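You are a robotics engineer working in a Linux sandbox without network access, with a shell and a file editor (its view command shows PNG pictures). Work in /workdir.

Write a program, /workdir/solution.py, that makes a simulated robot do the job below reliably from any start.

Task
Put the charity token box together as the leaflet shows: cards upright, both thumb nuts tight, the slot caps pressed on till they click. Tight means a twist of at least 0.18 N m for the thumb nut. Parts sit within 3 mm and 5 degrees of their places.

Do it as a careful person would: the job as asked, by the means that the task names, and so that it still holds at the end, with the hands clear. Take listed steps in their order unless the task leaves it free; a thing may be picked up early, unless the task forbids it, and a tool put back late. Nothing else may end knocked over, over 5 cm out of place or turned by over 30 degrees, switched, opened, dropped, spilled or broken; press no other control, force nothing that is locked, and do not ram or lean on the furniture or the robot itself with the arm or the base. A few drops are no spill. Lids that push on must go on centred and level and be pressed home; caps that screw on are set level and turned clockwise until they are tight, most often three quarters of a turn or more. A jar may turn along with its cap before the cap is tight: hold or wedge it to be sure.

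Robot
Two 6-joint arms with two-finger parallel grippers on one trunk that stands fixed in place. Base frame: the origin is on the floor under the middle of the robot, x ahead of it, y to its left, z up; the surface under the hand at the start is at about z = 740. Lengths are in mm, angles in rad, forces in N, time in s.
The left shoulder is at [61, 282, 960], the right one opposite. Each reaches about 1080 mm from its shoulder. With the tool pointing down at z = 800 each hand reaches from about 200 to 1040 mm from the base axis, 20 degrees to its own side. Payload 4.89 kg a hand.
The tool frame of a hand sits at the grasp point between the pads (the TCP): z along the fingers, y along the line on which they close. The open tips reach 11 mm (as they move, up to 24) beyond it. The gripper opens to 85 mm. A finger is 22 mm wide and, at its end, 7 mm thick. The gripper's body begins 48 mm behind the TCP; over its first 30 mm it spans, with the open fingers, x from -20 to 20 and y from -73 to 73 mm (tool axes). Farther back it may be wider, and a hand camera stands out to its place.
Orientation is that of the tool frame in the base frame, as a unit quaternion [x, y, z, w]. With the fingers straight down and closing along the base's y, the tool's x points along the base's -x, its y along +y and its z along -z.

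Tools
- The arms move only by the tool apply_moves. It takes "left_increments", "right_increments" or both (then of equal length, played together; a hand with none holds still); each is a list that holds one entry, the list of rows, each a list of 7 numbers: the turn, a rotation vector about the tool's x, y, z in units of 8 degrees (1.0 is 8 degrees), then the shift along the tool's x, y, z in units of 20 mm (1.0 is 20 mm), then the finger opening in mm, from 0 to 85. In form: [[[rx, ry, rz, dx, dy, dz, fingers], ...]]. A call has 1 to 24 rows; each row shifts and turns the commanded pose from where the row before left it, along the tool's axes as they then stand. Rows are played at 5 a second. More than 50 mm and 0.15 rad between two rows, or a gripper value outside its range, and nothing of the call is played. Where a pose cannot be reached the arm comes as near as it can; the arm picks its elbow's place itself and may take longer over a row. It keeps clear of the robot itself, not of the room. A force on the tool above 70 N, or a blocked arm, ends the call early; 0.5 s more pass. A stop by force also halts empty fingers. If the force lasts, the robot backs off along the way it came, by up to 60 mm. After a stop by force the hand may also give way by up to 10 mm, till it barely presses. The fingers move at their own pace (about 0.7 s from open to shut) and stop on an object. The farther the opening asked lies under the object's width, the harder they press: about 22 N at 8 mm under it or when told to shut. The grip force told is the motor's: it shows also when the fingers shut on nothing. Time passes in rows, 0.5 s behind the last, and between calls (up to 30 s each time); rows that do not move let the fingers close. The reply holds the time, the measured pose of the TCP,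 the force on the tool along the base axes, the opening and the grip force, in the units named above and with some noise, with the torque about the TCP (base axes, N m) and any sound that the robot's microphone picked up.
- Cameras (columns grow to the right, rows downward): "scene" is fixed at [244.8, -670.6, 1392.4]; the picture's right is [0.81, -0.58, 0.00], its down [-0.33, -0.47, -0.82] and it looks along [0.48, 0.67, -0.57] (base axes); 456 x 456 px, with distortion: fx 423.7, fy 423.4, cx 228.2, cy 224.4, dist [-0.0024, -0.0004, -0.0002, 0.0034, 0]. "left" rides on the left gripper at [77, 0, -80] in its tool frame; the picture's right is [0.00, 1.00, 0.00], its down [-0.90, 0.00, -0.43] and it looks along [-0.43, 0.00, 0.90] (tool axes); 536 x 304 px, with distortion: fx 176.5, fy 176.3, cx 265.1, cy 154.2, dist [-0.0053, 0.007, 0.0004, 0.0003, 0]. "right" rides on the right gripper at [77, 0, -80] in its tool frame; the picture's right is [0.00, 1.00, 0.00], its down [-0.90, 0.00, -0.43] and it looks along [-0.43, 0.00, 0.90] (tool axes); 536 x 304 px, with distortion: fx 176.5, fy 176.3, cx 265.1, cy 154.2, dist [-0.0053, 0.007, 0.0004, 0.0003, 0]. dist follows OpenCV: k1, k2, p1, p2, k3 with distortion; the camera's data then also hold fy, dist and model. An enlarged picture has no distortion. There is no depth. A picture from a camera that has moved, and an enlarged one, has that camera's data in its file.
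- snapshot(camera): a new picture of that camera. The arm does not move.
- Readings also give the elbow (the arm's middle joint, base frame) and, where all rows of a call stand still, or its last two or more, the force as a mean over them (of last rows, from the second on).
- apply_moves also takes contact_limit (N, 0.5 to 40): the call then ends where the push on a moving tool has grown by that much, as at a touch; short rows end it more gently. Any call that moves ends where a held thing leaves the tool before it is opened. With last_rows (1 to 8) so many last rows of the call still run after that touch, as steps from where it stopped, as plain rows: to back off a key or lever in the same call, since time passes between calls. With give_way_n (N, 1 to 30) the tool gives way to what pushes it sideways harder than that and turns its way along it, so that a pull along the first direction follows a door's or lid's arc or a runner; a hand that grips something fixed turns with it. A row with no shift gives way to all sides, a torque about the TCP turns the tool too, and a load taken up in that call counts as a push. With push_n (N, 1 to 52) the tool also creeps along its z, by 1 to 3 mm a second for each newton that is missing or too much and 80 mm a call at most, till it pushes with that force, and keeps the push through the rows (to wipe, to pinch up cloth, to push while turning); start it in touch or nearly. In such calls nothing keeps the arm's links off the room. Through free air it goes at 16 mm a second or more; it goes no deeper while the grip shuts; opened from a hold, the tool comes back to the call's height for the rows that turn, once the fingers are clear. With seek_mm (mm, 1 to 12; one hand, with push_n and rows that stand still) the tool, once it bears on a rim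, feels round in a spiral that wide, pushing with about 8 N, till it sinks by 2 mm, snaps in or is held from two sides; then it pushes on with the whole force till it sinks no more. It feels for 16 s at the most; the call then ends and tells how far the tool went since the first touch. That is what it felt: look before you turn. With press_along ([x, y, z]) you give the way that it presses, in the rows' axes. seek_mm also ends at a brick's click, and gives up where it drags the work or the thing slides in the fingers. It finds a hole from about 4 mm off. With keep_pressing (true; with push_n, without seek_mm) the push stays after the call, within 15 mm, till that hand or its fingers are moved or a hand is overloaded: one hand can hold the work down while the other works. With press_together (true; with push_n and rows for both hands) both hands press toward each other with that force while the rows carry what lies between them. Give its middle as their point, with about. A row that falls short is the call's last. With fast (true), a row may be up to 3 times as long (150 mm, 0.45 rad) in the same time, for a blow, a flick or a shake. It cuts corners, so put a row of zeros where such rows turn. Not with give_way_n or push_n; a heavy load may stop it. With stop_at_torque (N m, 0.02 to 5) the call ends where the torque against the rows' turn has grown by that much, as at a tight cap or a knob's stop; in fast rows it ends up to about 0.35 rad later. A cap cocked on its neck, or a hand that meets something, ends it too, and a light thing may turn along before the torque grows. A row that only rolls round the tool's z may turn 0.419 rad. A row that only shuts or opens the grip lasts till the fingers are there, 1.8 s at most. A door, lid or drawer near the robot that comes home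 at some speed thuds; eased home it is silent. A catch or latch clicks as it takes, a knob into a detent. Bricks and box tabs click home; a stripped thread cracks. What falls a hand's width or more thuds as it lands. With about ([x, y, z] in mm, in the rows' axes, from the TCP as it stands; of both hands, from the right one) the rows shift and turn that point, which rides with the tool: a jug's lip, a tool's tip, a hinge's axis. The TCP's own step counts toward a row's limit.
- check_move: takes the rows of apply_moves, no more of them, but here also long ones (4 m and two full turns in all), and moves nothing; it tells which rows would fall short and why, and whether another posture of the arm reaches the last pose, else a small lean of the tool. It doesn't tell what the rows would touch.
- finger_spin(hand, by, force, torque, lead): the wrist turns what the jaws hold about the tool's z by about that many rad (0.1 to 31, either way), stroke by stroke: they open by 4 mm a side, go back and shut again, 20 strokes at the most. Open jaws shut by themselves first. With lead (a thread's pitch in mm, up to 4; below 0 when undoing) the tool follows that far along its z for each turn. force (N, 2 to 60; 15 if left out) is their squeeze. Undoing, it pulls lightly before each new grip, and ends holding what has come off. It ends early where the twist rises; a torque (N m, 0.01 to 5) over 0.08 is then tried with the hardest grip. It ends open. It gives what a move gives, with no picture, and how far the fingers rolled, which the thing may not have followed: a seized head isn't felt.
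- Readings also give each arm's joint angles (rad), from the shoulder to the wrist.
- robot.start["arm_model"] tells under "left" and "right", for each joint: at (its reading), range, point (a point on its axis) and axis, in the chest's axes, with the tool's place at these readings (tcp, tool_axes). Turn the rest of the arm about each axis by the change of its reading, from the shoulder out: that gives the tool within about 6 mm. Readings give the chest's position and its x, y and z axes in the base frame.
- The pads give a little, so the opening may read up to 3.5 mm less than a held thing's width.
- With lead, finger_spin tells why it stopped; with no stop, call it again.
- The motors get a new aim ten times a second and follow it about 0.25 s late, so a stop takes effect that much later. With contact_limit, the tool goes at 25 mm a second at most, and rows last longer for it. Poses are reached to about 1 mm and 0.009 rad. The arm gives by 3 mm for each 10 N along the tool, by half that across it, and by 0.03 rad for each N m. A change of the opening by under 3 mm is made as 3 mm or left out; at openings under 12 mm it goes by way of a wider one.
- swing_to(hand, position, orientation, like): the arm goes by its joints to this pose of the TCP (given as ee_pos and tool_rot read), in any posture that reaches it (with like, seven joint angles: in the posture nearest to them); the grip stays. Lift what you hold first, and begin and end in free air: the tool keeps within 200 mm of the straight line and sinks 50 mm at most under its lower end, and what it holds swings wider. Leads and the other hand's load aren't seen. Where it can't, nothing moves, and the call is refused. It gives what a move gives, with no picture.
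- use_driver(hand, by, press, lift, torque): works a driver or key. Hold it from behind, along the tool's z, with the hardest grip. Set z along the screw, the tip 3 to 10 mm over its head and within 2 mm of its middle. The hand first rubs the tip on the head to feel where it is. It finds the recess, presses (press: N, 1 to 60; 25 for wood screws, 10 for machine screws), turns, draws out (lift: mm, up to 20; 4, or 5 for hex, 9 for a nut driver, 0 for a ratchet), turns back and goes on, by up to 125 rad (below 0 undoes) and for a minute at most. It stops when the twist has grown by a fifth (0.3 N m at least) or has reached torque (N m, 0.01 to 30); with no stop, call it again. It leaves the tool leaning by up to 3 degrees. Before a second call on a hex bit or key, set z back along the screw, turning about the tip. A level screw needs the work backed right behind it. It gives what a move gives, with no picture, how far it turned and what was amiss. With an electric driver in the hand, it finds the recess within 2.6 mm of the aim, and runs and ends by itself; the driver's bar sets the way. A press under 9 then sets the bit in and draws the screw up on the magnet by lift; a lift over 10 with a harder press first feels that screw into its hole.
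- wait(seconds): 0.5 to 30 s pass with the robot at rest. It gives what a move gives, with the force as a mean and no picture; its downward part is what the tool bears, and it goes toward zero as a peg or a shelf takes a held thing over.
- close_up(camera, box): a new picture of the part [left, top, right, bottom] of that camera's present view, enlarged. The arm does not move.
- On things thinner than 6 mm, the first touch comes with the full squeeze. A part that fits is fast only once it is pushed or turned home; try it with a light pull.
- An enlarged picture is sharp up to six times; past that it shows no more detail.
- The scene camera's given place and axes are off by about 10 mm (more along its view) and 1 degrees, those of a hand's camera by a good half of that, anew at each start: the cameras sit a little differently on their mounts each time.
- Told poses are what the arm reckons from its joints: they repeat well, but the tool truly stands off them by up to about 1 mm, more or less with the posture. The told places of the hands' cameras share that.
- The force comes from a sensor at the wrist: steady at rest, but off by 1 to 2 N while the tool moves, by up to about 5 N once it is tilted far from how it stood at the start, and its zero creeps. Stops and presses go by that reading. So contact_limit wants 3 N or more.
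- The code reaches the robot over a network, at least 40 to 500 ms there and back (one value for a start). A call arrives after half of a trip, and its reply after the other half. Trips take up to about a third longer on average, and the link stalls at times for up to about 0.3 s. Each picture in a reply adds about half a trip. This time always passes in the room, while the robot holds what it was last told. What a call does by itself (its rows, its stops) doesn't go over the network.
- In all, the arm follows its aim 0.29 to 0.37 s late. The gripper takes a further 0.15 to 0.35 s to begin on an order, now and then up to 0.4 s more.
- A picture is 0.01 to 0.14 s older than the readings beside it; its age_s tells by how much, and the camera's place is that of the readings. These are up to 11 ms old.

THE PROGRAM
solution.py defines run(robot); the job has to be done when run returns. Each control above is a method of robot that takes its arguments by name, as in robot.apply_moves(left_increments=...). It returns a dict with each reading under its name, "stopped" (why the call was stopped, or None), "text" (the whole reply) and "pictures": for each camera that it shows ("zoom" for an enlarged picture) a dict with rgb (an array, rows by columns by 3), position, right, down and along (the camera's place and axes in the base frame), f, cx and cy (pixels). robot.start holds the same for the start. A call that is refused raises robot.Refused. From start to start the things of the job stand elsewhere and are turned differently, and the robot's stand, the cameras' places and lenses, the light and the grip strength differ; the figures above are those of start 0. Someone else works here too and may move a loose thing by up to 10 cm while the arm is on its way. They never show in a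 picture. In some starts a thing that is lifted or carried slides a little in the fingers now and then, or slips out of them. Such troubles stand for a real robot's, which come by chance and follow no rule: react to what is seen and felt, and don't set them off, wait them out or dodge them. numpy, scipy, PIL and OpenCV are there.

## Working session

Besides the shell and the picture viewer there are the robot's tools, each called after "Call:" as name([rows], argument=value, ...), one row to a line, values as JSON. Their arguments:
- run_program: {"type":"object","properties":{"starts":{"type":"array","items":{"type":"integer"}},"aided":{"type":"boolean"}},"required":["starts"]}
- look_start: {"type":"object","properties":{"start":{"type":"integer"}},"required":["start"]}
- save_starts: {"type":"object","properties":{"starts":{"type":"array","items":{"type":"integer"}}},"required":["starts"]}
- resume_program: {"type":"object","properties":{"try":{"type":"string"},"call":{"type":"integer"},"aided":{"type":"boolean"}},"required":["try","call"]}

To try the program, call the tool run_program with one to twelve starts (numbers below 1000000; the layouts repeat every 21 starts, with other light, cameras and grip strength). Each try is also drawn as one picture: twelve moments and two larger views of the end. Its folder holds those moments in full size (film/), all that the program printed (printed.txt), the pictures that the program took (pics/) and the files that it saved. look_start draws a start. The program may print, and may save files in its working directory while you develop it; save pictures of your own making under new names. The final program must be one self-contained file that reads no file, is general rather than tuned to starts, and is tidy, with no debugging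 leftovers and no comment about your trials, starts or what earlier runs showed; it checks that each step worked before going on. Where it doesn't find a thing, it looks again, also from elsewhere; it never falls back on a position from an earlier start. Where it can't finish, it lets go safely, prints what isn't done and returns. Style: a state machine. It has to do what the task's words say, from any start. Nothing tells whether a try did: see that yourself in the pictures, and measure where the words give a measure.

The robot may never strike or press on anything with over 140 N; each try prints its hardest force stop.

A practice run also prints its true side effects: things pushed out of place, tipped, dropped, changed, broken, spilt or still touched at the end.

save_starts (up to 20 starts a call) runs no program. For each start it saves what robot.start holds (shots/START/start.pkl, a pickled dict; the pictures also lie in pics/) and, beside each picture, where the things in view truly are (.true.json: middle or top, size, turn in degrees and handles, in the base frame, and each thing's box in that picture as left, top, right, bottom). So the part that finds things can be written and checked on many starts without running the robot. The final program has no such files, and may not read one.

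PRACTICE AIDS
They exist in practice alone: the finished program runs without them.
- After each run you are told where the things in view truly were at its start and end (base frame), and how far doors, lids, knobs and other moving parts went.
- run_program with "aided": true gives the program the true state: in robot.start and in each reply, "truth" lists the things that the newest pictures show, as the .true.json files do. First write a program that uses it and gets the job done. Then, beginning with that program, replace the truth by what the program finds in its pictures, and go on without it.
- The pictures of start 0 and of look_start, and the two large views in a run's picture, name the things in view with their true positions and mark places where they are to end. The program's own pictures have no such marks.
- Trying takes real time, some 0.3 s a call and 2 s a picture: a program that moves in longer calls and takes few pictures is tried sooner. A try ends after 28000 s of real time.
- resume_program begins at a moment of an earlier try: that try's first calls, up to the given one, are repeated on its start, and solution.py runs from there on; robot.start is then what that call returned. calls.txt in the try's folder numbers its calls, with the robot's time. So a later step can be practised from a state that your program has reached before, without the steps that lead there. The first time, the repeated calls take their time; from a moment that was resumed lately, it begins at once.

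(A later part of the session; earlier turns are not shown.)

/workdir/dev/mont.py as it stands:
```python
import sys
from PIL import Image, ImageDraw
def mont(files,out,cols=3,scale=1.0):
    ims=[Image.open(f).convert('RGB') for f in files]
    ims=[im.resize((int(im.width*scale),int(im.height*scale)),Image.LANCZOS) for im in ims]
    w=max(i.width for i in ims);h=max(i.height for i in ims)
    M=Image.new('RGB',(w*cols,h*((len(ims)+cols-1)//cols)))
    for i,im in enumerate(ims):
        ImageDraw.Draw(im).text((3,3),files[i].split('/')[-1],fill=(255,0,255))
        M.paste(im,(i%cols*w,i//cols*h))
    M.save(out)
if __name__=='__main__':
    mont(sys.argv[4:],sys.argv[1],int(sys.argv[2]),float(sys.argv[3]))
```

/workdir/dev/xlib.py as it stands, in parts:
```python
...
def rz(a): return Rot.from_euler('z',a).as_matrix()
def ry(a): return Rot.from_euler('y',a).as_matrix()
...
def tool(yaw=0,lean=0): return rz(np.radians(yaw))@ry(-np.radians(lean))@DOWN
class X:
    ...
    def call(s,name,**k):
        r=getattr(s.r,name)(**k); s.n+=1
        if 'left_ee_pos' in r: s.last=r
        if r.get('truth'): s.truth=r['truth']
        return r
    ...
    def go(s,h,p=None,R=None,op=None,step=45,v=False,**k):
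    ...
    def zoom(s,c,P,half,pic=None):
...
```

Call:
run_program(starts=[1], aided=true)

```text
start 1: the program ran to its end; ended at 42 s after 38 calls; force stops 0; side effects: none; picture: runs/006_start1/film.png
truly, at the start (base frame, mm): token tube middle [1065.0, 437.0, 791.0], turned 173.0 degrees; token tube middle [819.0, 375.0, 791.0], turned -89.0 degrees; token tube middle [1006.0, 352.0, 791.0], turned -36.0 degrees; top plate middle [868.0, 246.0, 746.0], turned -5.0 degrees; blue cause card middle [842.0, -199.0, 770.0], turned -10.0 degrees; yellow cause card middle [835.0, -240.0, 770.0], turned -10.0 degrees; red cause card middle [849.0, -157.0, 770.0], turned -10.0 degrees; thumb nut middle [691.0, -341.0, 748.0], turned 69.0 degrees; thumb nut middle [634.0, -202.0, 748.0], turned -136.0 degrees; blue slot cap middle [921.0, -262.0, 749.0], turned 177.0 degrees; yellow slot cap middle [860.0, -395.0, 749.0], turned 32.0 degrees; red slot cap middle [774.0, -331.0, 749.0], turned -4.0 degrees; token box base middle [819.0, 48.0, 809.0], turned -97.0 degrees; card rack middle [842.0, -199.0, 748.0], turned -100.0 degrees
truly, at the end (base frame, mm): token tube middle [1065.0, 437.0, 791.0], turned 173.0 degrees; token tube middle [819.0, 375.0, 791.0], turned -89.0 degrees; token tube middle [1006.0, 352.0, 791.0], turned -36.0 degrees; top plate middle [868.0, 246.0, 746.0], turned -5.0 degrees; blue cause card middle [842.0, -199.0, 770.0], turned -10.0 degrees; yellow cause card middle [835.0, -240.0, 770.0], turned -10.0 degrees; red cause card middle [849.0, -157.0, 770.0], turned -10.0 degrees; thumb nut middle [691.0, -341.0, 748.0], turned 69.0 degrees; thumb nut middle [634.0, -202.0, 748.0], turned -136.0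 degrees; blue slot cap middle [921.0, -262.0, 749.0], turned 177.0 degrees; yellow slot cap middle [860.0, -395.0, 749.0], turned 32.0 degrees; red slot cap middle [774.0, -331.0, 749.0], turned -4.0 degrees; token box base middle [819.0, 48.0, 809.0], turned -97.0 degrees; card rack middle [842.0, -199.0, 748.0], turned -100.0 degrees
 ] moved [-0.1  0.1  0. ] [0. 0. 0.] vs cmd [0.2 0.  0.5] [0.  0.  0.1] 26.9 [0.4, -0.3, 0.3]
rows 1 [ 0.    0.    0.01  0.    0.    0.   85.  ] moved [0. 0. 0.] [0. 0. 0.] vs cmd [0.2 0.  0.5] [0.  0.  0.2] 27.9 [0.5, -0.2, 0.2]
rows 1 [ 0.    0.    0.04  0.    0.    0.   85.  ] moved [0. 0. 0.] [0.   0.   0.46] vs cmd [0.2 0.  0.5] [0.   0.   0.04] 28.9 [0.7, 0.0, 0.1]
rows 1 [ 0.    0.   -0.04  0.    0.    0.   85.  ] moved [0. 0. 0.] [0. 0. 0.] vs cmd [0.2 0.  0.5] [ 0.    0.   -0.26] 29.9 [0.5, 0.0, 0.0]
rows 1 [ 0.    0.   -0.01  0.    0.    0.   85.  ] moved [ 0.   0.  -0.1] [ 0.    0.   -0.46] vs cmd [0.2 0.  0.6] [0.  0.  0.1] 30.8 [0.4, -0.1, 0.4]
rows 1 [ 0.    0.   -0.01  0.    0.    0.   85.  ] moved [0.  0.  0.1] [0. 0. 0.] vs cmd [0.2 0.  0.5] [ 0.  0. -0.] 31.8 [0.4, -0.1, 0.3]
rows 5 [ 0  0  0  0 -2  0 85] moved [   0.3 -200.6    0.6] [-0.23  0.    0.  ] vs cmd [-0.1 -0.6 -0.1] [ 0.23 -0.   -0.  ] 33.6 [-0.3, -0.4, -0.4]
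rows 1 [ 0  0  0  0  0  0 85] moved [-0.1  0.2 -0.2] [0.23 0.   0.  ] vs cmd [ 0.  -0.4  0.1] [ 0.  0. -0.] 34.6 [0.3, 0.2, 0.2]
rows 7 [ 0  0  0  0  2  0 85] moved [ -0.2 200.2  -0.2] [0. 0. 0.] vs cmd [ 0.2 -0.2  0.3] [ 0.  0. -0.] 36.8 [0.1, -0.1, 0.0]
rows 1 [ 0  0  0  0  0  0 85] moved [-0.1 -0.5  0. ] [0. 0. 0.] vs cmd [ 0.3 -0.7  0.3] [ 0.  0. -0.] 37.7 [0.1, -0.2, -0.1]
rows 4 [ 0  0  0  0  0  1 85] moved [ 0.3  0.6 40. ] [0. 0. 0.] vs cmd [ 0.  -0.1  0.3] [ 0.  0. -0.] 39.3 [0.1, -0.1, 0.4]
rows 4 [ 0  0  0  0  0 -1 85] moved [  0.2   0.2 -40. ] [0. 0. 0.] vs cmd [-0.2  0.1  0.3] [ 0.  0. -0.] 40.9 [0.2, -0.3, 0.0]
left hand would fall short: row 1 (row 1: joint 3 at its end (1 is at the shoulder); short by 169.0 mm and 0.0 rad; no clear posture reaches the last pose from here)
time_s: 42.2
left_ee_pos: [798.6, 308.6, 1001.8]
left_tool_rot: [0.0, 1.0, 0.0, 0.0]
left_force: [0.2, -0.5, 0.0]
left_mean force: [0.2, -0.33, -0.08]
left_torque: [0.07, 0.04, -0.02]
left_opening: 85.1
left_grip_force: 0.1
left_joint angles: [-0.03, 0.623, 0.0, 1.107, 1.728, 1.571, -0.031]
left_elbow: [308.0, 421.1, 1305.0]
right_ee_pos: [522.6, -203.0, 1037.1]
right_tool_rot: [0.001, 1.0, 0.001, -0.001]
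right_force: [0.6, 0.0, 0.5]
right_mean force: [0.9, 0.06, 0.38]
right_torque: [0.0, 0.1, 0.01]
right_opening: 85.1
right_grip_force: 0.1
right_joint angles: [0.173, 0.037, 0.0, 1.806, 1.841, 1.569, 0.175]
right_elbow: [74.0, -409.9, 1385.1]
chest position: [0.3, -0.3, 960.0]
chest axes: [[1.0, 0.0, 0.0], [0.0, 1.0, 0.0], [0.0, 0.0, 1.0]]
```

```bash
cd /workdir; cat $(ls -d runs/* | tail -1)/printed.txt
```

```text
rows 1 [ 0  0  0  0  0  0 85] moved [0. 0. 0.] [0. 0. 0.] vs cmd [0. 0. 0.] [0. 0. 0.] 1.6 [0.0, -0.1, -0.3]
rows 5 [ 0  0  0 -2  0  0 85] moved [-200.1   -0.8    0. ] [0.   0.23 0.  ] vs cmd [ 0.1 -0.8  0. ] [0.   0.23 0.  ] 3.4 [-0.2, -0.2, -0.4]
rows 1 [ 0  0  0  0  0  0 85] moved [ 0.3  0.3 -0.2] [ 0.   -0.23  0.  ] vs cmd [-0.2 -0.5  0.2] [0. 0. 0.] 4.5 [0.1, -0.1, -0.1]
rows 5 [ 0  0  0  0  0  0 85] moved [0. 0. 0.] [0. 0. 0.] vs cmd [-0.2 -0.5  0.2] [0. 0. 0.] 6.3 [0.2, -0.1, -0.1]
rows 1 [ 0.    0.    0.    0.01  0.    0.   85.  ] moved [0.  0.  0.1] [0. 0. 0.] vs cmd [-0.1 -0.5  0.1] [0. 0. 0.] 7.2 [0.4, -0.2, 0.0]
rows 1 [ 0.    0.    0.    0.01  0.    0.   85.  ] moved [0. 0. 0.] [0. 0. 0.] vs cmd [ 0.  -0.5  0.1] [0. 0. 0.] 8.2 [0.2, -0.2, -0.4]
rows 1 [ 0.    0.    0.    0.01  0.    0.   85.  ] moved [0. 0. 0.] [0. 0. 0.] vs cmd [ 0.2 -0.5  0.1] [0. 0. 0.] 9.2 [0.0, 0.1, 0.0]
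rows 1 [ 0.    0.    0.    0.01  0.    0.   85.  ] moved [0. 0. 0.] [0. 0. 0.] vs cmd [ 0.4 -0.5  0.1] [0. 0. 0.] 10.2 [0.1, 0.1, 0.0]
rows 1 [ 0.    0.    0.    0.03  0.    0.   85.  ] moved [ 1.   0.5 -0.4] [0. 0. 0.] vs cmd [-0.1  0.   0.5] [0. 0. 0.] 11.2 [0.1, 0.1, 0.0]
rows 1 [ 0.    0.    0.    0.03  0.    0.   85.  ] moved [-0.1 -0.2  0.2] [0. 0. 0.] vs cmd [ 0.5 -0.2  0.3] [0. 0. 0.] 12.1 [0.1, 0.1, -0.1]
rows 1 [ 0.    0.    0.   -0.03  0.    0.   85.  ] moved [0. 0. 0.] [0. 0. 0.] vs cmd [ 0.  -0.2  0.3] [0. 0. 0.] 13.1 [0.1, 0.2, 0.0]
rows 1 [ 0.    0.    0.   -0.03  0.    0.   85.  ] moved [0. 0. 0.] [0. 0. 0.] vs cmd [-0.5 -0.2  0.3] [0. 0. 0.] 14.1 [0.3, 0.0, 0.1]
rows 1 [ 0.    0.    0.   -0.01  0.    0.   85.  ] moved [-1.   0.4  0.2] [0. 0. 0.] vs cmd [0.3 0.2 0.1] [0. 0. 0.] 15.1 [0.3, 0.1, 0.3]
rows 1 [ 0.    0.    0.   -0.01  0.    0.   85.  ] moved [ 0.   0.  -0.2] [0. 0. 0.] vs cmd [0.1 0.2 0.3] [0. 0. 0.] 16.1 [0.0, 0.1, 0.2]
rows 1 [ 0.    0.    0.    0.05  0.    0.   85.  ] moved [ 0.8 -0.4 -0.2] [0. 0. 0.] vs cmd [ 0.3 -0.2  0.5] [0. 0. 0.] 17.1 [0.4, 0.1, 0.0]
rows 1 [ 0.    0.    0.   -0.05  0.    0.   85.  ] moved [-0.8  0.3  0. ] [0. 0. 0.] vs cmd [0.1 0.1 0.5] [0. 0. 0.] 18.1 [0.2, -0.1, 0.0]
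rows 1 [ 0.    0.    0.    0.    0.01  0.   85.  ] moved [ 0.  -0.1 -0.1] [0. 0. 0.] vs cmd [ 0.1 -0.2  0.6] [0. 0. 0.] 19.0 [0.3, 0.0, 0.0]
rows 1 [ 0.    0.    0.    0.    0.01  0.   85.  ] moved [0.  0.1 0. ] [0. 0. 0.] vs cmd [ 0.1 -0.3  0.6] [0. 0. 0.] 20.0 [0.3, 0.0, 0.0]
rows 1 [ 0.    0.    0.    0.    0.03  0.   85.  ] moved [0. 0. 0.] [0. 0. 0.] vs cmd [ 0.1 -0.8  0.6] [0. 0. 0.] 21.0 [0.4, 0.0, -0.1]
rows 1 [ 0.    0.    0.    0.   -0.03  0.   85.  ] moved [ 0.  -0.1  0. ] [0. 0. 0.] vs cmd [ 0.1 -0.4  0.6] [0. 0. 0.] 22.0 [0.1, 0.0, -0.2]
rows 1 [ 0.    0.    0.    0.   -0.01  0.   85.  ] moved [0. 0. 0.] [0. 0. 0.] vs cmd [ 0.1 -0.2  0.6] [0. 0. 0.] 23.0 [0.2, -0.1, 0.0]
rows 1 [ 0.    0.    0.    0.   -0.01  0.   85.  ] moved [0.  0.1 0. ] [0. 0. 0.] vs cmd [0.1 0.1 0.6] [0. 0. 0.] 23.9 [0.2, 0.2, -0.1]
rows 1 [ 0.    0.    0.    0.    0.05  0.   85.  ] moved [0. 1. 0.] [0. 0. 0.] vs cmd [0.1 0.1 0.6] [0. 0. 0.] 24.9 [0.0, -0.2, 0.0]
rows 1 [ 0.    0.    0.    0.   -0.05  0.   85.  ] moved [ 0.  -1.2  0.1] [0. 0. 0.] vs cmd [ 0.1 -0.1  0.5] [0. 0. 0.] 25.9 [0.3, 0.0, 0.3]
rows 1 [ 0.    0.    0.01  0.    0.    0.   85.  ] moved [-0.1  0.1  0. ] [0. 0. 0.] vs cmd [0.2 0.  0.5] [0.  0.  0.1] 26.9 [0.4, -0.3, 0.3]
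rows 1 [ 0.    0.    0.01  0.    0.    0.   85.  ] moved [0. 0. 0.] [0. 0. 0.] vs cmd [0.2 0.  0.5] [0.  0.  0.2] 27.9 [0.5, -0.2, 0.2]
rows 1 [ 0.    0.    0.04  0.    0.    0.   85.  ] moved [0. 0. 0.] [0.   0.   0.46] vs cmd [0.2 0.  0.5] [0.   0.   0.04] 28.9 [0.7, 0.0, 0.1]
rows 1 [ 0.    0.   -0.04  0.    0.    0.   85.  ] moved [0. 0. 0.] [0. 0. 0.] vs cmd [0.2 0.  0.5] [ 0.    0.   -0.26] 29.9 [0.5, 0.0, 0.0]
rows 1 [ 0.    0.   -0.01  0.    0.    0.   85.  ] moved [ 0.   0.  -0.1] [ 0.    0.   -0.46] vs cmd [0.2 0.  0.6] [0.  0.  0.1] 30.8 [0.4, -0.1, 0.4]
rows 1 [ 0.    0.   -0.01  0.    0.    0.   85.  ] moved [0.  0.  0.1] [0. 0. 0.] vs cmd [0.2 0.  0.5] [ 0.  0. -0.] 31.8 [0.4, -0.1, 0.3]
rows 5 [ 0  0  0  0 -2  0 85] moved [   0.3 -200.6    0.6] [-0.23  0.    0.  ] vs cmd [-0.1 -0.6 -0.1] [ 0.23 -0.   -0.  ] 33.6 [-0.3, -0.4, -0.4]
rows 1 [ 0  0  0  0  0  0 85] moved [-0.1  0.2 -0.2] [0.23 0.   0.  ] vs cmd [ 0.  -0.4  0.1] [ 0.  0. -0.] 34.6 [0.3, 0.2, 0.2]
rows 7 [ 0  0  0  0  2  0 85] moved [ -0.2 200.2  -0.2] [0. 0. 0.] vs cmd [ 0.2 -0.2  0.3] [ 0.  0. -0.] 36.8 [0.1, -0.1, 0.0]
rows 1 [ 0  0  0  0  0  0 85] moved [-0.1 -0.5  0. ] [0. 0. 0.] vs cmd [ 0.3 -0.7  0.3] [ 0.  0. -0.] 37.7 [0.1, -0.2, -0.1]
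rows 4 [ 0  0  0  0  0  1 85] moved [ 0.3  0.6 40. ] [0. 0. 0.] vs cmd [ 0.  -0.1  0.3] [ 0.  0. -0.] 39.3 [0.1, -0.1, 0.4]
rows 4 [ 0  0  0  0  0 -1 85] moved [  0.2   0.2 -40. ] [0. 0. 0.] vs cmd [-0.2  0.1  0.3] [ 0.  0. -0.] 40.9 [0.2, -0.3, 0.0]
left hand would fall short: row 1 (row 1: joint 3 at its end (1 is at the shoulder); short by 169.0 mm and 0.0 rad; no clear posture reaches the last pose from here)
time_s: 42.2
left_ee_pos: [798.6, 308.6, 1001.8]
left_tool_rot: [0.0, 1.0, 0.0, 0.0]
left_force: [0.2, -0.5, 0.0]
left_mean force: [0.2, -0.33, -0.08]
left_torque: [0.07, 0.04, -0.02]
left_opening: 85.1
left_grip_force: 0.1
left_joint angles: [-0.03, 0.623, 0.0, 1.107, 1.728, 1.571, -0.031]
left_elbow: [308.0, 421.1, 1305.0]
right_ee_pos: [522.6, -203.0, 1037.1]
right_tool_rot: [0.001, 1.0, 0.001, -0.001]
right_force: [0.6, 0.0, 0.5]
right_mean force: [0.9, 0.06, 0.38]
right_torque: [0.0, 0.1, 0.01]
right_opening: 85.1
right_grip_force: 0.1
right_joint angles: [0.173, 0.037, 0.0, 1.806, 1.841, 1.569, 0.175]
right_elbow: [74.0, -409.9, 1385.1]
chest position: [0.3, -0.3, 960.0]
chest axes: [[1.0, 0.0, 0.0], [0.0, 1.0, 0.0], [0.0, 0.0, 1.0]]
```

```bash
cd /workdir; cat >> dev/xlib.py <<'E'
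def reach(h,p,R):
    s=1 if h=='left' else -1
    z=R[:,2]; p5=np.array(p)-242*z; d=p5[:2]-[60,420*s]; r=np.linalg.norm(d)
    a=np.arctan2(d[1],d[0])+s*np.arcsin(132/r); lat=np.array([-np.sin(a),np.cos(a),0])
    w=np.cross(z,lat); w/=np.linalg.norm(w); p4=p5-100*w+s*132*lat
    return np.linalg.norm(p4-[60,420*s,960])
def viewpose(h,P,yaw,dist,extra=0):
    "camera looks at P from dist; leans outward as little as reach allows"
    s=1 if h=='left' else -1
    az=np.arctan2(P[1]-420*s,P[0]-60)
    for lean in range(extra,70,3):
        R=rz(az)@ry(-np.radians(lean))@rz(-az)@tool(yaw)
        look=R@np.array([-.2,0,.98]); p=np.array(P)-look*dist-R@[77,0,-80]
        if reach(h,p,R)<805: return p,R
E
cat > dev/x3.py <<'E'
def run(robot):
    x=X(robot); T=x.truth
    get=lambda n:[t for t in T if n in t['name']]
    b=np.array(get('base')[0]['centre']); b[2]=755
    home={'left':[550,420,1050],'right':[550,-420,1050]}
    for h in home: x.go(h,home[h],tool())
    for h in home:
        for yaw,dist,ex in ((0,270,0),(0,370,0),(45,280,0),(90,270,0),(90,340,15),(135,290,0),(60,300,20),(0,290,25),(-45,280,0),(-90,270,0),(-135,290,0),(-60,340,15)):
            p,R=viewpose(h,b,yaw,dist,ex); p[2]=max(p[2],925)
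            x.go(h,p,R); x.call('wait',seconds=0.5); x.zoom(h,b,110 if abs(yaw)<40 else 150)
            if yaw in(0,90,-90) and dist==270:
                x.zoom(h,b,55)
                for s in(-1,1):
                    x.zoom(h,b+rz(np.radians(get('base')[0]['yaw']))@[135*s,22,115],25)
        x.go(h,home[h],tool())
    if b[0]>818 and b[0]<820:
        x.go('right',[560,0,950],tool(90,64.5))
        for yaw,op in((90,85),(90,50),(90,28),(90,0),(0,0)):
            x.go('left',[560,170,1000],tool(yaw,0),op=op); x.call('wait',seconds=1); x.zoom('right',[560,170,1040],70)
        x.go('right',home['right'],tool())
        for op in (85,60,50,28,0):
            x.go('left',[680,480,780],tool(),op=op); x.call('wait',seconds=1)
            x.go('left',[680,480,745],step=3,contact_limit=3); r=x.call('wait',seconds=0.5); print('touch',op,r['left_ee_pos'],r['left_mean force'])
        x.go('left',[680,480,900])
E
cat dev/xlib.py dev/x3.py > solution.py
```

```text
(no output)
```

Call:
run_program(starts=[1,8,4], aided=true)

```text
start 1: the program crashed; ended at 18 s after 20 calls; force stops 0; side effects: none; picture: runs/007_start1/film.png
truly, at the start (base frame, mm): token tube middle [1065.0, 437.0, 791.0], turned 173.0 degrees; token tube middle [819.0, 375.0, 791.0], turned -89.0 degrees; token tube middle [1006.0, 352.0, 791.0], turned -36.0 degrees; top plate middle [868.0, 246.0, 746.0], turned -5.0 degrees; blue cause card middle [842.0, -199.0, 770.0], turned -10.0 degrees; yellow cause card middle [835.0, -240.0, 770.0], turned -10.0 degrees; red cause card middle [849.0, -157.0, 770.0], turned -10.0 degrees; thumb nut middle [691.0, -341.0, 748.0], turned 69.0 degrees; thumb nut middle [634.0, -202.0, 748.0], turned -136.0 degrees; blue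 slot cap middle [921.0, -262.0, 749.0], turned 177.0 degrees; yellow slot cap middle [860.0, -395.0, 749.0], turned 32.0 degrees; red slot cap middle [774.0, -331.0, 749.0], turned -4.0 degrees; token box base middle [819.0, 48.0, 809.0], turned -97.0 degrees; card rack middle [842.0, -199.0, 748.0], turned -100.0 degrees
truly, at the end (base frame, mm): token tube middle [1065.0, 437.0, 791.0], turned 173.0 degrees; token tube middle [819.0, 375.0, 791.0], turned -89.0 degrees; token tube middle [1006.0, 352.0, 791.0], turned -36.0 degrees; top plate middle [868.0, 246.0, 746.0], turned -5.0 degrees; blue cause card middle [842.0, -199.0, 770.0], turned -10.0 degrees; yellow cause card middle [835.0, -240.0, 770.0], turned -10.0 degrees; red cause card middle [849.0, -157.0, 770.0], turned -10.0 degrees; thumb nut middle [691.0, -341.0, 748.0], turned 69.0 degrees; thumb nut middle [634.0, -202.0, 748.0], turned -136.0 degrees; blue slot cap middle [921.0, -262.0, 749.0], turned 177.0 degrees; yellow slot cap middle [860.0, -395.0, 749.0], turned 32.0 degrees; red slot cap middle [774.0, -331.0, 749.0], turned -4.0 degrees; token box base middle [819.0, 48.0, 809.0], turned -97.0 degrees; card rack middle [842.0, -199.0, 748.0], turned -100.0 degrees; token box leaflet middle [1180.0, 82.0, 873.0], turned -107.0 degrees
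1 go left [ 550.  420. 1050.] err [ 0.7 -0.1  0.2] [-0.23 -0.23  0.  ] op 85.1 F [0.1, -0.3, -0.1] stop None t 1.4
2 go right [ 550. -420. 1050.] err [ 0.  -0.4  0.6] [ 0.34  0.   -0.11] op 85.1 F [-0.2, 0.4, 0.1] stop None t 3.1
3 go left [842.   48.  939.6] err [ 0.4 -0.8  0.1] [0.11 0.11 0.  ] op 85.1 F [-0.1, -0.1, 0.7] stop None t 6.1
5 zoom left [134, 35, 395, 183] (306, 536, 3) 362.0 269.3 246.1
6 zoom left [199, 72, 330, 146] (306, 536, 3) 721.1 270.5 338.3
7 zoom left [352, 147, 441, 197] (306, 536, 3) 1068.9 -526.8 45.3
8 zoom left [66, 113, 163, 168] (306, 536, 3) 981.1 1103.8 229.5
9 go left [ 822.    48.  1037.6] err [-0.1 -0.1 -0.5] [0. 0. 0.] op 85.1 F [-0.1, -0.4, 0.3] stop None t 9.6
11 zoom left [169, 56, 360, 164] (306, 536, 3) 494.8 269.7 277.3
12 go left [833.85  62.85 949.4 ] err [ 0.45 -0.25  0.6 ] [ 0.15 -0.06 -0.23] op 85.1 F [-0.1, -0.1, 0.4] stop None t 12.9
14 zoom left [93, 12, 436, 207] (306, 536, 3) 276.1 269.0 223.2
15 go left [819.   71.  939.6] err [-0.4  0.1 -0.4] [-0.24  0.08  0.32] op 85.1 F [0.4, 0.0, 0.8] stop None t 16.3
17 zoom left [86, 9, 442, 211] (306, 536, 3) 266.3 269.8 220.0
18 zoom left [199, 73, 329, 147] (306, 536, 3) 726.6 272.5 335.5
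19 zoom left [196, 218, 269, 260] (306, 536, 3) 1283.6 505.5 -464.8
Traceback (most recent call last):
  File "solution.py", line 80, in run
    x.zoom(h,b+rz(np.radians(get('base')[0]['yaw']))@[135*s,22,115],25)
    ~~~~~~^^^^^^^^^^^^^^^^^^^^^^^^^^^^^^^^^^^^^^^^^^^^^^^^^^^^^^^^^^^^^
  File "solution.py", line 49, in zoom
    r=s.call('close_up',camera=c,box=box); z=r['pictures']['zoom']
  File "solution.py", line 14, in call
    r=getattr(s.r,name)(**k); s.n+=1
Refused: -47 is not a number from 0 to 304

start 8: the program crashed; ended at 17 s after 20 calls; force stops 0; side effects: none; picture: runs/007_start8/film.png
truly, at the start (base frame, mm): token tube middle [783.0, 412.0, 791.0], turned -104.0 degrees; token tube middle [1061.0, 414.0, 791.0], turned 2.0 degrees; token tube middle [901.0, 452.0, 791.0], turned 162.0 degrees; top plate middle [866.0, 304.0, 746.0], turned 1.0 degrees; blue cause card middle [892.0, -199.0, 770.0], turned 18.0 degrees; yellow cause card middle [905.0, -239.0, 770.0], turned 18.0 degrees; red cause card middle [879.0, -159.0, 770.0], turned 18.0 degrees; thumb nut middle [991.0, -61.0, 748.0], turned -173.0 degrees; thumb nut middle [1034.0, 106.0, 748.0], turned 162.0 degrees; blue slot cap middle [730.0, -264.0, 749.0], turned 59.0 degrees; yellow slot cap middle [904.0, -349.0, 749.0], turned 103.0 degrees; red slot cap middle [693.0, -133.0, 749.0], turned 170.0 degrees; card rack middle [892.0, -199.0, 748.0], turned -72.0 degrees; token box base middle [856.0, 95.0, 809.0], turned -93.0 degrees
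truly, at the end (base frame, mm): token tube middle [783.0, 412.0, 791.0], turned -104.0 degrees; token tube middle [1061.0, 414.0, 791.0], turned 2.0 degrees; token tube middle [901.0, 452.0, 791.0], turned 162.0 degrees; top plate middle [866.0, 304.0, 746.0], turned 1.0 degrees; blue cause card middle [892.0, -199.0, 770.0], turned 18.0 degrees; yellow cause card middle [905.0, -239.0, 770.0], turned 18.0 degrees; red cause card middle [879.0, -159.0, 770.0], turned 18.0 degrees; thumb nut middle [991.0, -61.0, 748.0], turned -173.0 degrees; thumb nut middle [1034.0, 106.0, 748.0], turned 162.0 degrees; blue slot cap middle [730.0, -264.0, 749.0], turned 59.0 degrees; yellow slot cap middle [904.0, -349.0, 749.0], turned 103.0 degrees; red slot cap middle [693.0, -133.0, 749.0], turned 170.0 degrees; token box base middle [856.0, 95.0, 809.0], turned -93.0 degrees; token box leaflet middle [1184.0, 145.0, 873.0], turned -96.0 degrees; card rack middle [892.0, -199.0, 748.0], turned -72.0 degrees
1 go left [ 550.  420. 1050.] err [ 0.  -0.1  0.4] [-0.23 -0.23  0.11] op 85.2 F [0.2, -0.1, -0.1] stop None t 1.5
2 go right [ 550. -420. 1050.] err [-0.8 -0.3  0.6] [ 0.23 -0.11  0.  ] op 85.2 F [0.0, -0.1, -0.4] stop None t 3.2
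3 go left [879.   95.  939.6] err [-0.4  0.2 -1.1] [ 0.34 -0.    0.11] op 85.2 F [-0.2, 0.1, -0.1] stop None t 6.2
5 zoom left [133, 36, 395, 184] (306, 536, 3) 360.7 270.3 243.7
6 zoom left [198, 73, 329, 147] (306, 536, 3) 721.1 274.5 334.2
7 zoom left [357, 139, 448, 191] (306, 536, 3) 1037.2 -538.1 89.5
8 zoom left [69, 125, 164, 179] (306, 536, 3) 998.6 1107.6 165.6
9 go left [ 845.3   100.59 1037.36] err [ 0.1   0.51 -0.56] [-0.01 -0.09  0.12] op 85.2 F [0.0, -0.5, -0.5] stop None t 9.0
11 zoom left [169, 56, 360, 164] (306, 536, 3) 494.8 269.7 277.3
12 go left [870.85 109.85 949.4 ] err [1.05 0.05 0.2 ] [ 0.    0.   -0.08] op 85.2 F [-0.2, -0.3, 0.2] stop None t 12.1
14 zoom left [93, 12, 437, 207] (306, 536, 3) 275.4 268.3 223.0
15 go left [856.  118.  939.6] err [-0.1 -0.3 -0.4] [ 0.08 -0.08  0.16] op 85.2 F [0.6, -0.4, -0.2] stop None t 15.3
17 zoom left [87, 9, 443, 211] (306, 536, 3) 266.2 268.3 219.9
18 zoom left [199, 73, 330, 147] (306, 536, 3) 721.1 270.5 334.2
19 zoom left [204, 219, 277, 260] (306, 536, 3) 1295.7 448.8 -474.2
Traceback (most recent call last):
  File "solution.py", line 80, in run
    x.zoom(h,b+rz(np.radians(get('base')[0]['yaw']))@[135*s,22,115],25)
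    ~~~~~~^^^^^^^^^^^^^^^^^^^^^^^^^^^^^^^^^^^^^^^^^^^^^^^^^^^^^^^^^^^^^
  File "solution.py", line 49, in zoom
    r=s.call('close_up',camera=c,box=box); z=r['pictures']['zoom']
  File "solution.py", line 14, in call
    r=getattr(s.r,name)(**k); s.n+=1
Refused: -46 is not a number from 0 to 304

start 4: the program crashed; ended at 20 s after 20 calls; force stops 0; side effects: none; picture: runs/007_start4/film.png
truly, at the start (base frame, mm): token tube middle [648.0, 85.0, 791.0], turned -109.0 degrees; token tube middle [689.0, 266.0, 791.0], turned -135.0 degrees; token tube middle [797.0, 236.0, 791.0], turned -161.0 degrees; top plate middle [918.0, 73.0, 746.0], turned -81.0 degrees; blue cause card middle [912.0, -317.0, 770.0], turned -7.0 degrees; yellow cause card middle [907.0, -359.0, 770.0], turned -7.0 degrees; red cause card middle [917.0, -275.0, 770.0], turned -7.0 degrees; thumb nut middle [911.0, -476.0, 748.0], turned -30.0 degrees; thumb nut middle [668.0, -41.0, 748.0], turned -98.0 degrees; blue slot cap middle [815.0, -324.0, 749.0], turned -75.0 degrees; yellow slot cap middle [655.0, -358.0, 749.0], turned -92.0 degrees; red slot cap middle [821.0, -431.0, 749.0], turned 7.0 degrees; card rack middle [912.0, -317.0, 748.0], turned -97.0 degrees; token box base middle [790.0, -33.0, 809.0], turned -89.0 degrees
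truly, at the end (base frame, mm): token tube middle [648.0, 85.0, 791.0], turned -109.0 degrees; token tube middle [689.0, 266.0, 791.0], turned -135.0 degrees; token tube middle [797.0, 236.0, 791.0], turned -161.0 degrees; top plate middle [918.0, 73.0, 746.0], turned -81.0 degrees; blue cause card middle [912.0, -317.0, 770.0], turned -7.0 degrees; yellow cause card middle [907.0, -359.0, 770.0], turned -7.0 degrees; red cause card middle [917.0, -275.0, 770.0], turned -7.0 degrees; thumb nut middle [911.0, -476.0, 748.0], turned -30.0 degrees; thumb nut middle [668.0, -41.0, 748.0], turned -98.0 degrees; blue slot cap middle [815.0, -324.0, 749.0], turned -75.0 degrees; yellow slot cap middle [655.0, -358.0, 749.0], turned -92.0 degrees; red slot cap middle [821.0, -431.0, 749.0], turned 7.0 degrees; token box base middle [790.0, -33.0, 809.0], turned -89.0 degrees; token box leaflet middle [1157.0, 11.0, 873.0], turned -85.0 degrees; card rack middle [912.0, -317.0, 748.0], turned -97.0 degrees
1 go left [ 550.  420. 1050.] err [ 0.1 -0.3  0.5] [-0.23 -0.11  0.  ] op 85.1 F [0.2, -0.3, -0.2] stop None t 2.1
2 go right [ 550. -420. 1050.] err [ 0.1 -0.3 -0.1] [ 0.11 -0.34  0.  ] op 85.1 F [0.0, 0.1, -0.1] stop None t 3.5
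3 go left [813.  -33.  939.6] err [-0.2  1.7  0.4] [0. 0. 0.] op 85.1 F [0.0, -0.3, -0.2] stop None t 7.5
5 zoom left [133, 36, 394, 184] (306, 536, 3) 362.1 271.4 244.1
6 zoom left [198, 73, 329, 147] (306, 536, 3) 721.1 274.5 334.2
7 zoom left [359, 129, 452, 182] (306, 536, 3) 1018.3 -540.2 145.6
8 zoom left [76, 134, 168, 186] (306, 536, 3) 1034.0 1105.5 119.2
9 go left [ 780.43  -25.2  1037.35] err [ 0.37 -1.4  -0.45] [-0.02 -0.2   0.  ] op 85.1 F [-0.1, -0.3, -0.5] stop None t 11.5
11 zoom left [170, 55, 361, 163] (306, 536, 3) 494.5 266.9 280.1
12 go left [804.85 -18.15 949.4 ] err [-0.75 -0.35  0.1 ] [-0.04  0.11  0.18] op 85.1 F [-0.5, 0.5, 0.0] stop None t 14.7
14 zoom left [93, 14, 435, 208] (306, 536, 3) 277.0 269.9 221.1
15 go left [790.  -10.  939.6] err [ 0.3 -0.4 -0.4] [0.   0.   0.16] op 85.1 F [0.1, 0.2, -0.5] stop None t 17.9
17 zoom left [87, 9, 443, 211] (306, 536, 3) 266.2 268.3 219.9
18 zoom left [199, 73, 330, 147] (306, 536, 3) 721.1 270.5 334.2
19 zoom left [213, 220, 285, 261] (306, 536, 3) 1311.6 387.8 -489.4
Traceback (most recent call last):
  File "solution.py", line 80, in run
    x.zoom(h,b+rz(np.radians(get('base')[0]['yaw']))@[135*s,22,115],25)
    ~~~~~~^^^^^^^^^^^^^^^^^^^^^^^^^^^^^^^^^^^^^^^^^^^^^^^^^^^^^^^^^^^^^
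  File "solution.py", line 49, in zoom
    r=s.call('close_up',camera=c,box=box); z=r['pictures']['zoom']
  File "solution.py", line 14, in call
    r=getattr(s.r,name)(**k); s.n+=1
Refused: -42 is not a number from 0 to 304
```

```bash
cd /workdir; python3 - <<'E'
s=open('dev/xlib.py').read()
s=s.replace("        r=s.call('close_up',camera=c,box=box)","        if box[2]-box[0]<10 or box[3]-box[1]<10: return None\n        r=s.call('close_up',camera=c,box=box)")
s=s.replace("DOWN=np","_log=open('log.txt','w'); _p=print\ndef print(*a): _p(*a,file=_log,flush=True)\nDOWN=np",1)
open('dev/xlib.py','w').write(s)
E
cat dev/xlib.py dev/x3.py > solution.py
```

```text
(no output)
```

Call:
run_program(starts=[1,8,4], aided=true)

```text
start 1: the program ran to its end; ended at 164 s after 128 calls; force stops 0; side effects: none; picture: runs/008_start1/film.png
truly, at the start (base frame, mm): token tube middle [1065.0, 437.0, 791.0], turned 173.0 degrees; token tube middle [819.0, 375.0, 791.0], turned -89.0 degrees; token tube middle [1006.0, 352.0, 791.0], turned -36.0 degrees; top plate middle [868.0, 246.0, 746.0], turned -5.0 degrees; blue cause card middle [842.0, -199.0, 770.0], turned -10.0 degrees; yellow cause card middle [835.0, -240.0, 770.0], turned -10.0 degrees; red cause card middle [849.0, -157.0, 770.0], turned -10.0 degrees; thumb nut middle [691.0, -341.0, 748.0], turned 69.0 degrees; thumb nut middle [634.0, -202.0, 748.0], turned -136.0 degrees; blue slot cap middle [921.0, -262.0, 749.0], turned 177.0 degrees; yellow slot cap middle [860.0, -395.0, 749.0], turned 32.0 degrees; red slot cap middle [774.0, -331.0, 749.0], turned -4.0 degrees; token box base middle [819.0, 48.0, 809.0], turned -97.0 degrees; card rack middle [842.0, -199.0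, 748.0], turned -100.0 degrees
truly, at the end (base frame, mm): token tube middle [1065.0, 437.0, 791.0], turned 173.0 degrees; token tube middle [819.0, 375.0, 791.0], turned -89.0 degrees; token tube middle [1006.0, 352.0, 791.0], turned -36.0 degrees; top plate middle [868.0, 246.0, 746.0], turned -5.0 degrees; blue cause card middle [842.0, -199.0, 770.0], turned -10.0 degrees; yellow cause card middle [835.0, -240.0, 770.0], turned -10.0 degrees; red cause card middle [849.0, -157.0, 770.0], turned -10.0 degrees; thumb nut middle [691.0, -341.0, 748.0], turned 69.0 degrees; thumb nut middle [634.0, -202.0, 748.0], turned -136.0 degrees; blue slot cap middle [921.0, -262.0, 749.0], turned 177.0 degrees; yellow slot cap middle [860.0, -395.0, 749.0], turned 32.0 degrees; red slot cap middle [774.0, -331.0, 749.0], turned -4.0 degrees

start 8: the program ran to its end; ended at 92 s after 90 calls; force stops 0; side effects: none; picture: runs/008_start8/film.png
truly, at the start (base frame, mm): token tube middle [783.0, 412.0, 791.0], turned -104.0 degrees; token tube middle [1061.0, 414.0, 791.0], turned 2.0 degrees; token tube middle [901.0, 452.0, 791.0], turned 162.0 degrees; top plate middle [866.0, 304.0, 746.0], turned 1.0 degrees; blue cause card middle [892.0, -199.0, 770.0], turned 18.0 degrees; yellow cause card middle [905.0, -239.0, 770.0], turned 18.0 degrees; red cause card middle [879.0, -159.0, 770.0], turned 18.0 degrees; thumb nut middle [991.0, -61.0, 748.0], turned -173.0 degrees; thumb nut middle [1034.0, 106.0, 748.0], turned 162.0 degrees; blue slot cap middle [730.0, -264.0, 749.0], turned 59.0 degrees; yellow slot cap middle [904.0, -349.0, 749.0], turned 103.0 degrees; red slot cap middle [693.0, -133.0, 749.0], turned 170.0 degrees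; card rack middle [892.0, -199.0, 748.0], turned -72.0 degrees; token box base middle [856.0, 95.0, 809.0], turned -93.0 degrees
truly, at the end (base frame, mm): token tube middle [783.0, 412.0, 791.0], turned -104.0 degrees; token tube middle [1061.0, 414.0, 791.0], turned 2.0 degrees; token tube middle [901.0, 452.0, 791.0], turned 162.0 degrees; top plate middle [866.0, 304.0, 746.0], turned 1.0 degrees; blue cause card middle [892.0, -199.0, 770.0], turned 18.0 degrees; yellow cause card middle [905.0, -239.0, 770.0], turned 18.0 degrees; red cause card middle [879.0, -159.0, 770.0], turned 18.0 degrees; thumb nut middle [991.0, -61.0, 748.0], turned -173.0 degrees; thumb nut middle [1034.0, 106.0, 748.0], turned 162.0 degrees; blue slot cap middle [730.0, -264.0, 749.0], turned 59.0 degrees; yellow slot cap middle [904.0, -349.0, 749.0], turned 103.0 degrees; red slot cap middle [693.0, -133.0, 749.0], turned 170.0 degrees

start 4: the program ran to its end; ended at 94 s after 90 calls; force stops 0; side effects: none; picture: runs/008_start4/film.png
truly, at the start (base frame, mm): token tube middle [648.0, 85.0, 791.0], turned -109.0 degrees; token tube middle [689.0, 266.0, 791.0], turned -135.0 degrees; token tube middle [797.0, 236.0, 791.0], turned -161.0 degrees; top plate middle [918.0, 73.0, 746.0], turned -81.0 degrees; blue cause card middle [912.0, -317.0, 770.0], turned -7.0 degrees; yellow cause card middle [907.0, -359.0, 770.0], turned -7.0 degrees; red cause card middle [917.0, -275.0, 770.0], turned -7.0 degrees; thumb nut middle [911.0, -476.0, 748.0], turned -30.0 degrees; thumb nut middle [668.0, -41.0, 748.0], turned -98.0 degrees; blue slot cap middle [815.0, -324.0, 749.0], turned -75.0 degrees; yellow slot cap middle [655.0,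 -358.0, 749.0], turned -92.0 degrees; red slot cap middle [821.0, -431.0, 749.0], turned 7.0 degrees; card rack middle [912.0, -317.0, 748.0], turned -97.0 degrees; token box base middle [790.0, -33.0, 809.0], turned -89.0 degrees
truly, at the end (base frame, mm): token tube middle [648.0, 85.0, 791.0], turned -109.0 degrees; token tube middle [689.0, 266.0, 791.0], turned -135.0 degrees; token tube middle [797.0, 236.0, 791.0], turned -161.0 degrees; top plate middle [918.0, 73.0, 746.0], turned -81.0 degrees; blue cause card middle [912.0, -317.0, 770.0], turned -7.0 degrees; yellow cause card middle [907.0, -359.0, 770.0], turned -7.0 degrees; red cause card middle [917.0, -275.0, 770.0], turned -7.0 degrees; thumb nut middle [911.0, -476.0, 748.0], turned -30.0 degrees; thumb nut middle [668.0, -41.0, 748.0], turned -98.0 degrees; blue slot cap middle [815.0, -324.0, 749.0], turned -75.0 degrees; yellow slot cap middle [655.0, -358.0, 749.0], turned -92.0 degrees; red slot cap middle [821.0, -431.0, 749.0], turned 7.0 degrees
```

```bash
cd /workdir; grep -E "touch|stop [^N]" -A1 runs/008_start1/log.txt | cut -c1-250| tail -22; F=$(ls runs/008_start1/pics/*.png | grep -v /000_); echo $F | wc -w; python3 dev/mont.py view/a.png 2 1.5 $(ls runs/008_start1/pics/*.png | tail -5 | grep -v xx); cat runs/008_start1/pics/$(ls runs/008_start1/pics | tail -2 | head -1)
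```

```text
110 go left [680. 480. 745.] err [-0.4 -0.7  5.7] [-0.11  0.    0.  ] op 85.1 F [-0.3, 0.5, 0.8] stop stopped in row 12 (left hand): the force on the tool changed by as much as was asked; the commanded pose now lies on the row's line, as far along as
    left joints allow a turn about the tool's z of: [2.618, -3.316] | stopped in row 12 (left hand): the force on the tool changed by as much as was asked; the commanded pose now lies on the row's line, as far along as the tool got
touch 85 [679.6, 479.2, 750.8] [-0.2, 0.47, 0.57]
112 go left [680. 480. 780.] err [0.1 0.4 0.1] [-0.23  0.    0.23] op 60.4 F [-0.1, -0.2, -0.4] stop None t 136.3
114 go left [680. 480. 745.] err [ 0.7  0.5 13.9] [ 0.11  0.   -0.  ] op 60.4 F [0.5, -0.2, 0.7] stop stopped in row 10 (left hand): the force on the tool changed by as much as was asked; the commanded pose now lies on the row's line, as far along as
    left joints allow a turn about the tool's z of: [2.618, -3.316] | stopped in row 10 (left hand): the force on the tool changed by as much as was asked; the commanded pose now lies on the row's line, as far along as the tool got
touch 60 [680.6, 480.6, 758.9] [0.22, -0.15, 0.68]
116 go left [680. 480. 780.] err [-0.1 -0.6 -0.5] [-0.11  0.   -0.34] op 50.5 F [0.2, 0.1, -0.2] stop None t 143.3
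118 go left [680. 480. 745.] err [ 0.3  0.6 15.7] [0. 0. 0.] op 50.5 F [0.1, -0.5, 1.0] stop stopped in row 9 (left hand): the force on the tool changed by as much as was asked; the commanded pose now lies on the row's line, as far along as the tool 
    left joints allow a turn about the tool's z of: [2.618, -3.316] | stopped in row 9 (left hand): the force on the tool changed by as much as was asked; the commanded pose now lies on the row's line, as far along as the tool got
touch 50 [680.2, 480.6, 760.8] [0.31, -0.3, 0.61]
120 go left [680. 480. 780.] err [-0.5 -0.7  0. ] [-0.11  0.    0.23] op 28.5 F [0.4, -0.1, 0.0] stop None t 150.2
122 go left [680. 480. 745.] err [-0.4  0.4 18.5] [0. 0. 0.] op 28.5 F [0.0, -0.6, 0.8] stop stopped in row 8 (left hand): the force on the tool changed by as much as was asked; the commanded pose now lies on the row's line, as far along as the tool 
    left joints allow a turn about the tool's z of: [2.618, -3.316] | stopped in row 8 (left hand): the force on the tool changed by as much as was asked; the commanded pose now lies on the row's line, as far along as the tool got
touch 28 [679.6, 480.4, 763.5] [0.05, -0.62, 0.41]
124 go left [680. 480. 780.] err [-0.5 -0.6  0.3] [0.46 0.11 0.23] op 0.0 F [0.0, 0.2, -0.2] stop None t 156.9
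126 go left [680. 480. 745.] err [-0.1  0.  18.9] [-0.11 -0.    0.  ] op 0.0 F [0.2, 0.0, 1.2] stop stopped in row 8 (left hand): the force on the tool changed by as much as was asked; the commanded pose now lies on the row's line, as far along as th
    left joints allow a turn about the tool's z of: [2.618, -3.316] | stopped in row 8 (left hand): the force on the tool changed by as much as was asked; the commanded pose now lies on the row's line, as far along as the tool got
touch 0 [679.9, 480.0, 763.9] [0.36, 0.17, 0.55]
128 go left [680. 480. 900.] err [-0.1  0.2  0. ] [ 0.   -0.11 -0.  ] op 0.0 F [0.5, -0.2, -0.2] stop None t 163.5
43
{"position": [560.4, -105.9, 914.9], "right": [-1.0, 0.0016, -0.0023], "down": [-0.0023, 0.0002, 1.0], "along": [0.0016, 1.0, -0.0002], "f": 598.3, "cx": 268.5, "cy": -116.2, "age_s": 0.037}
```

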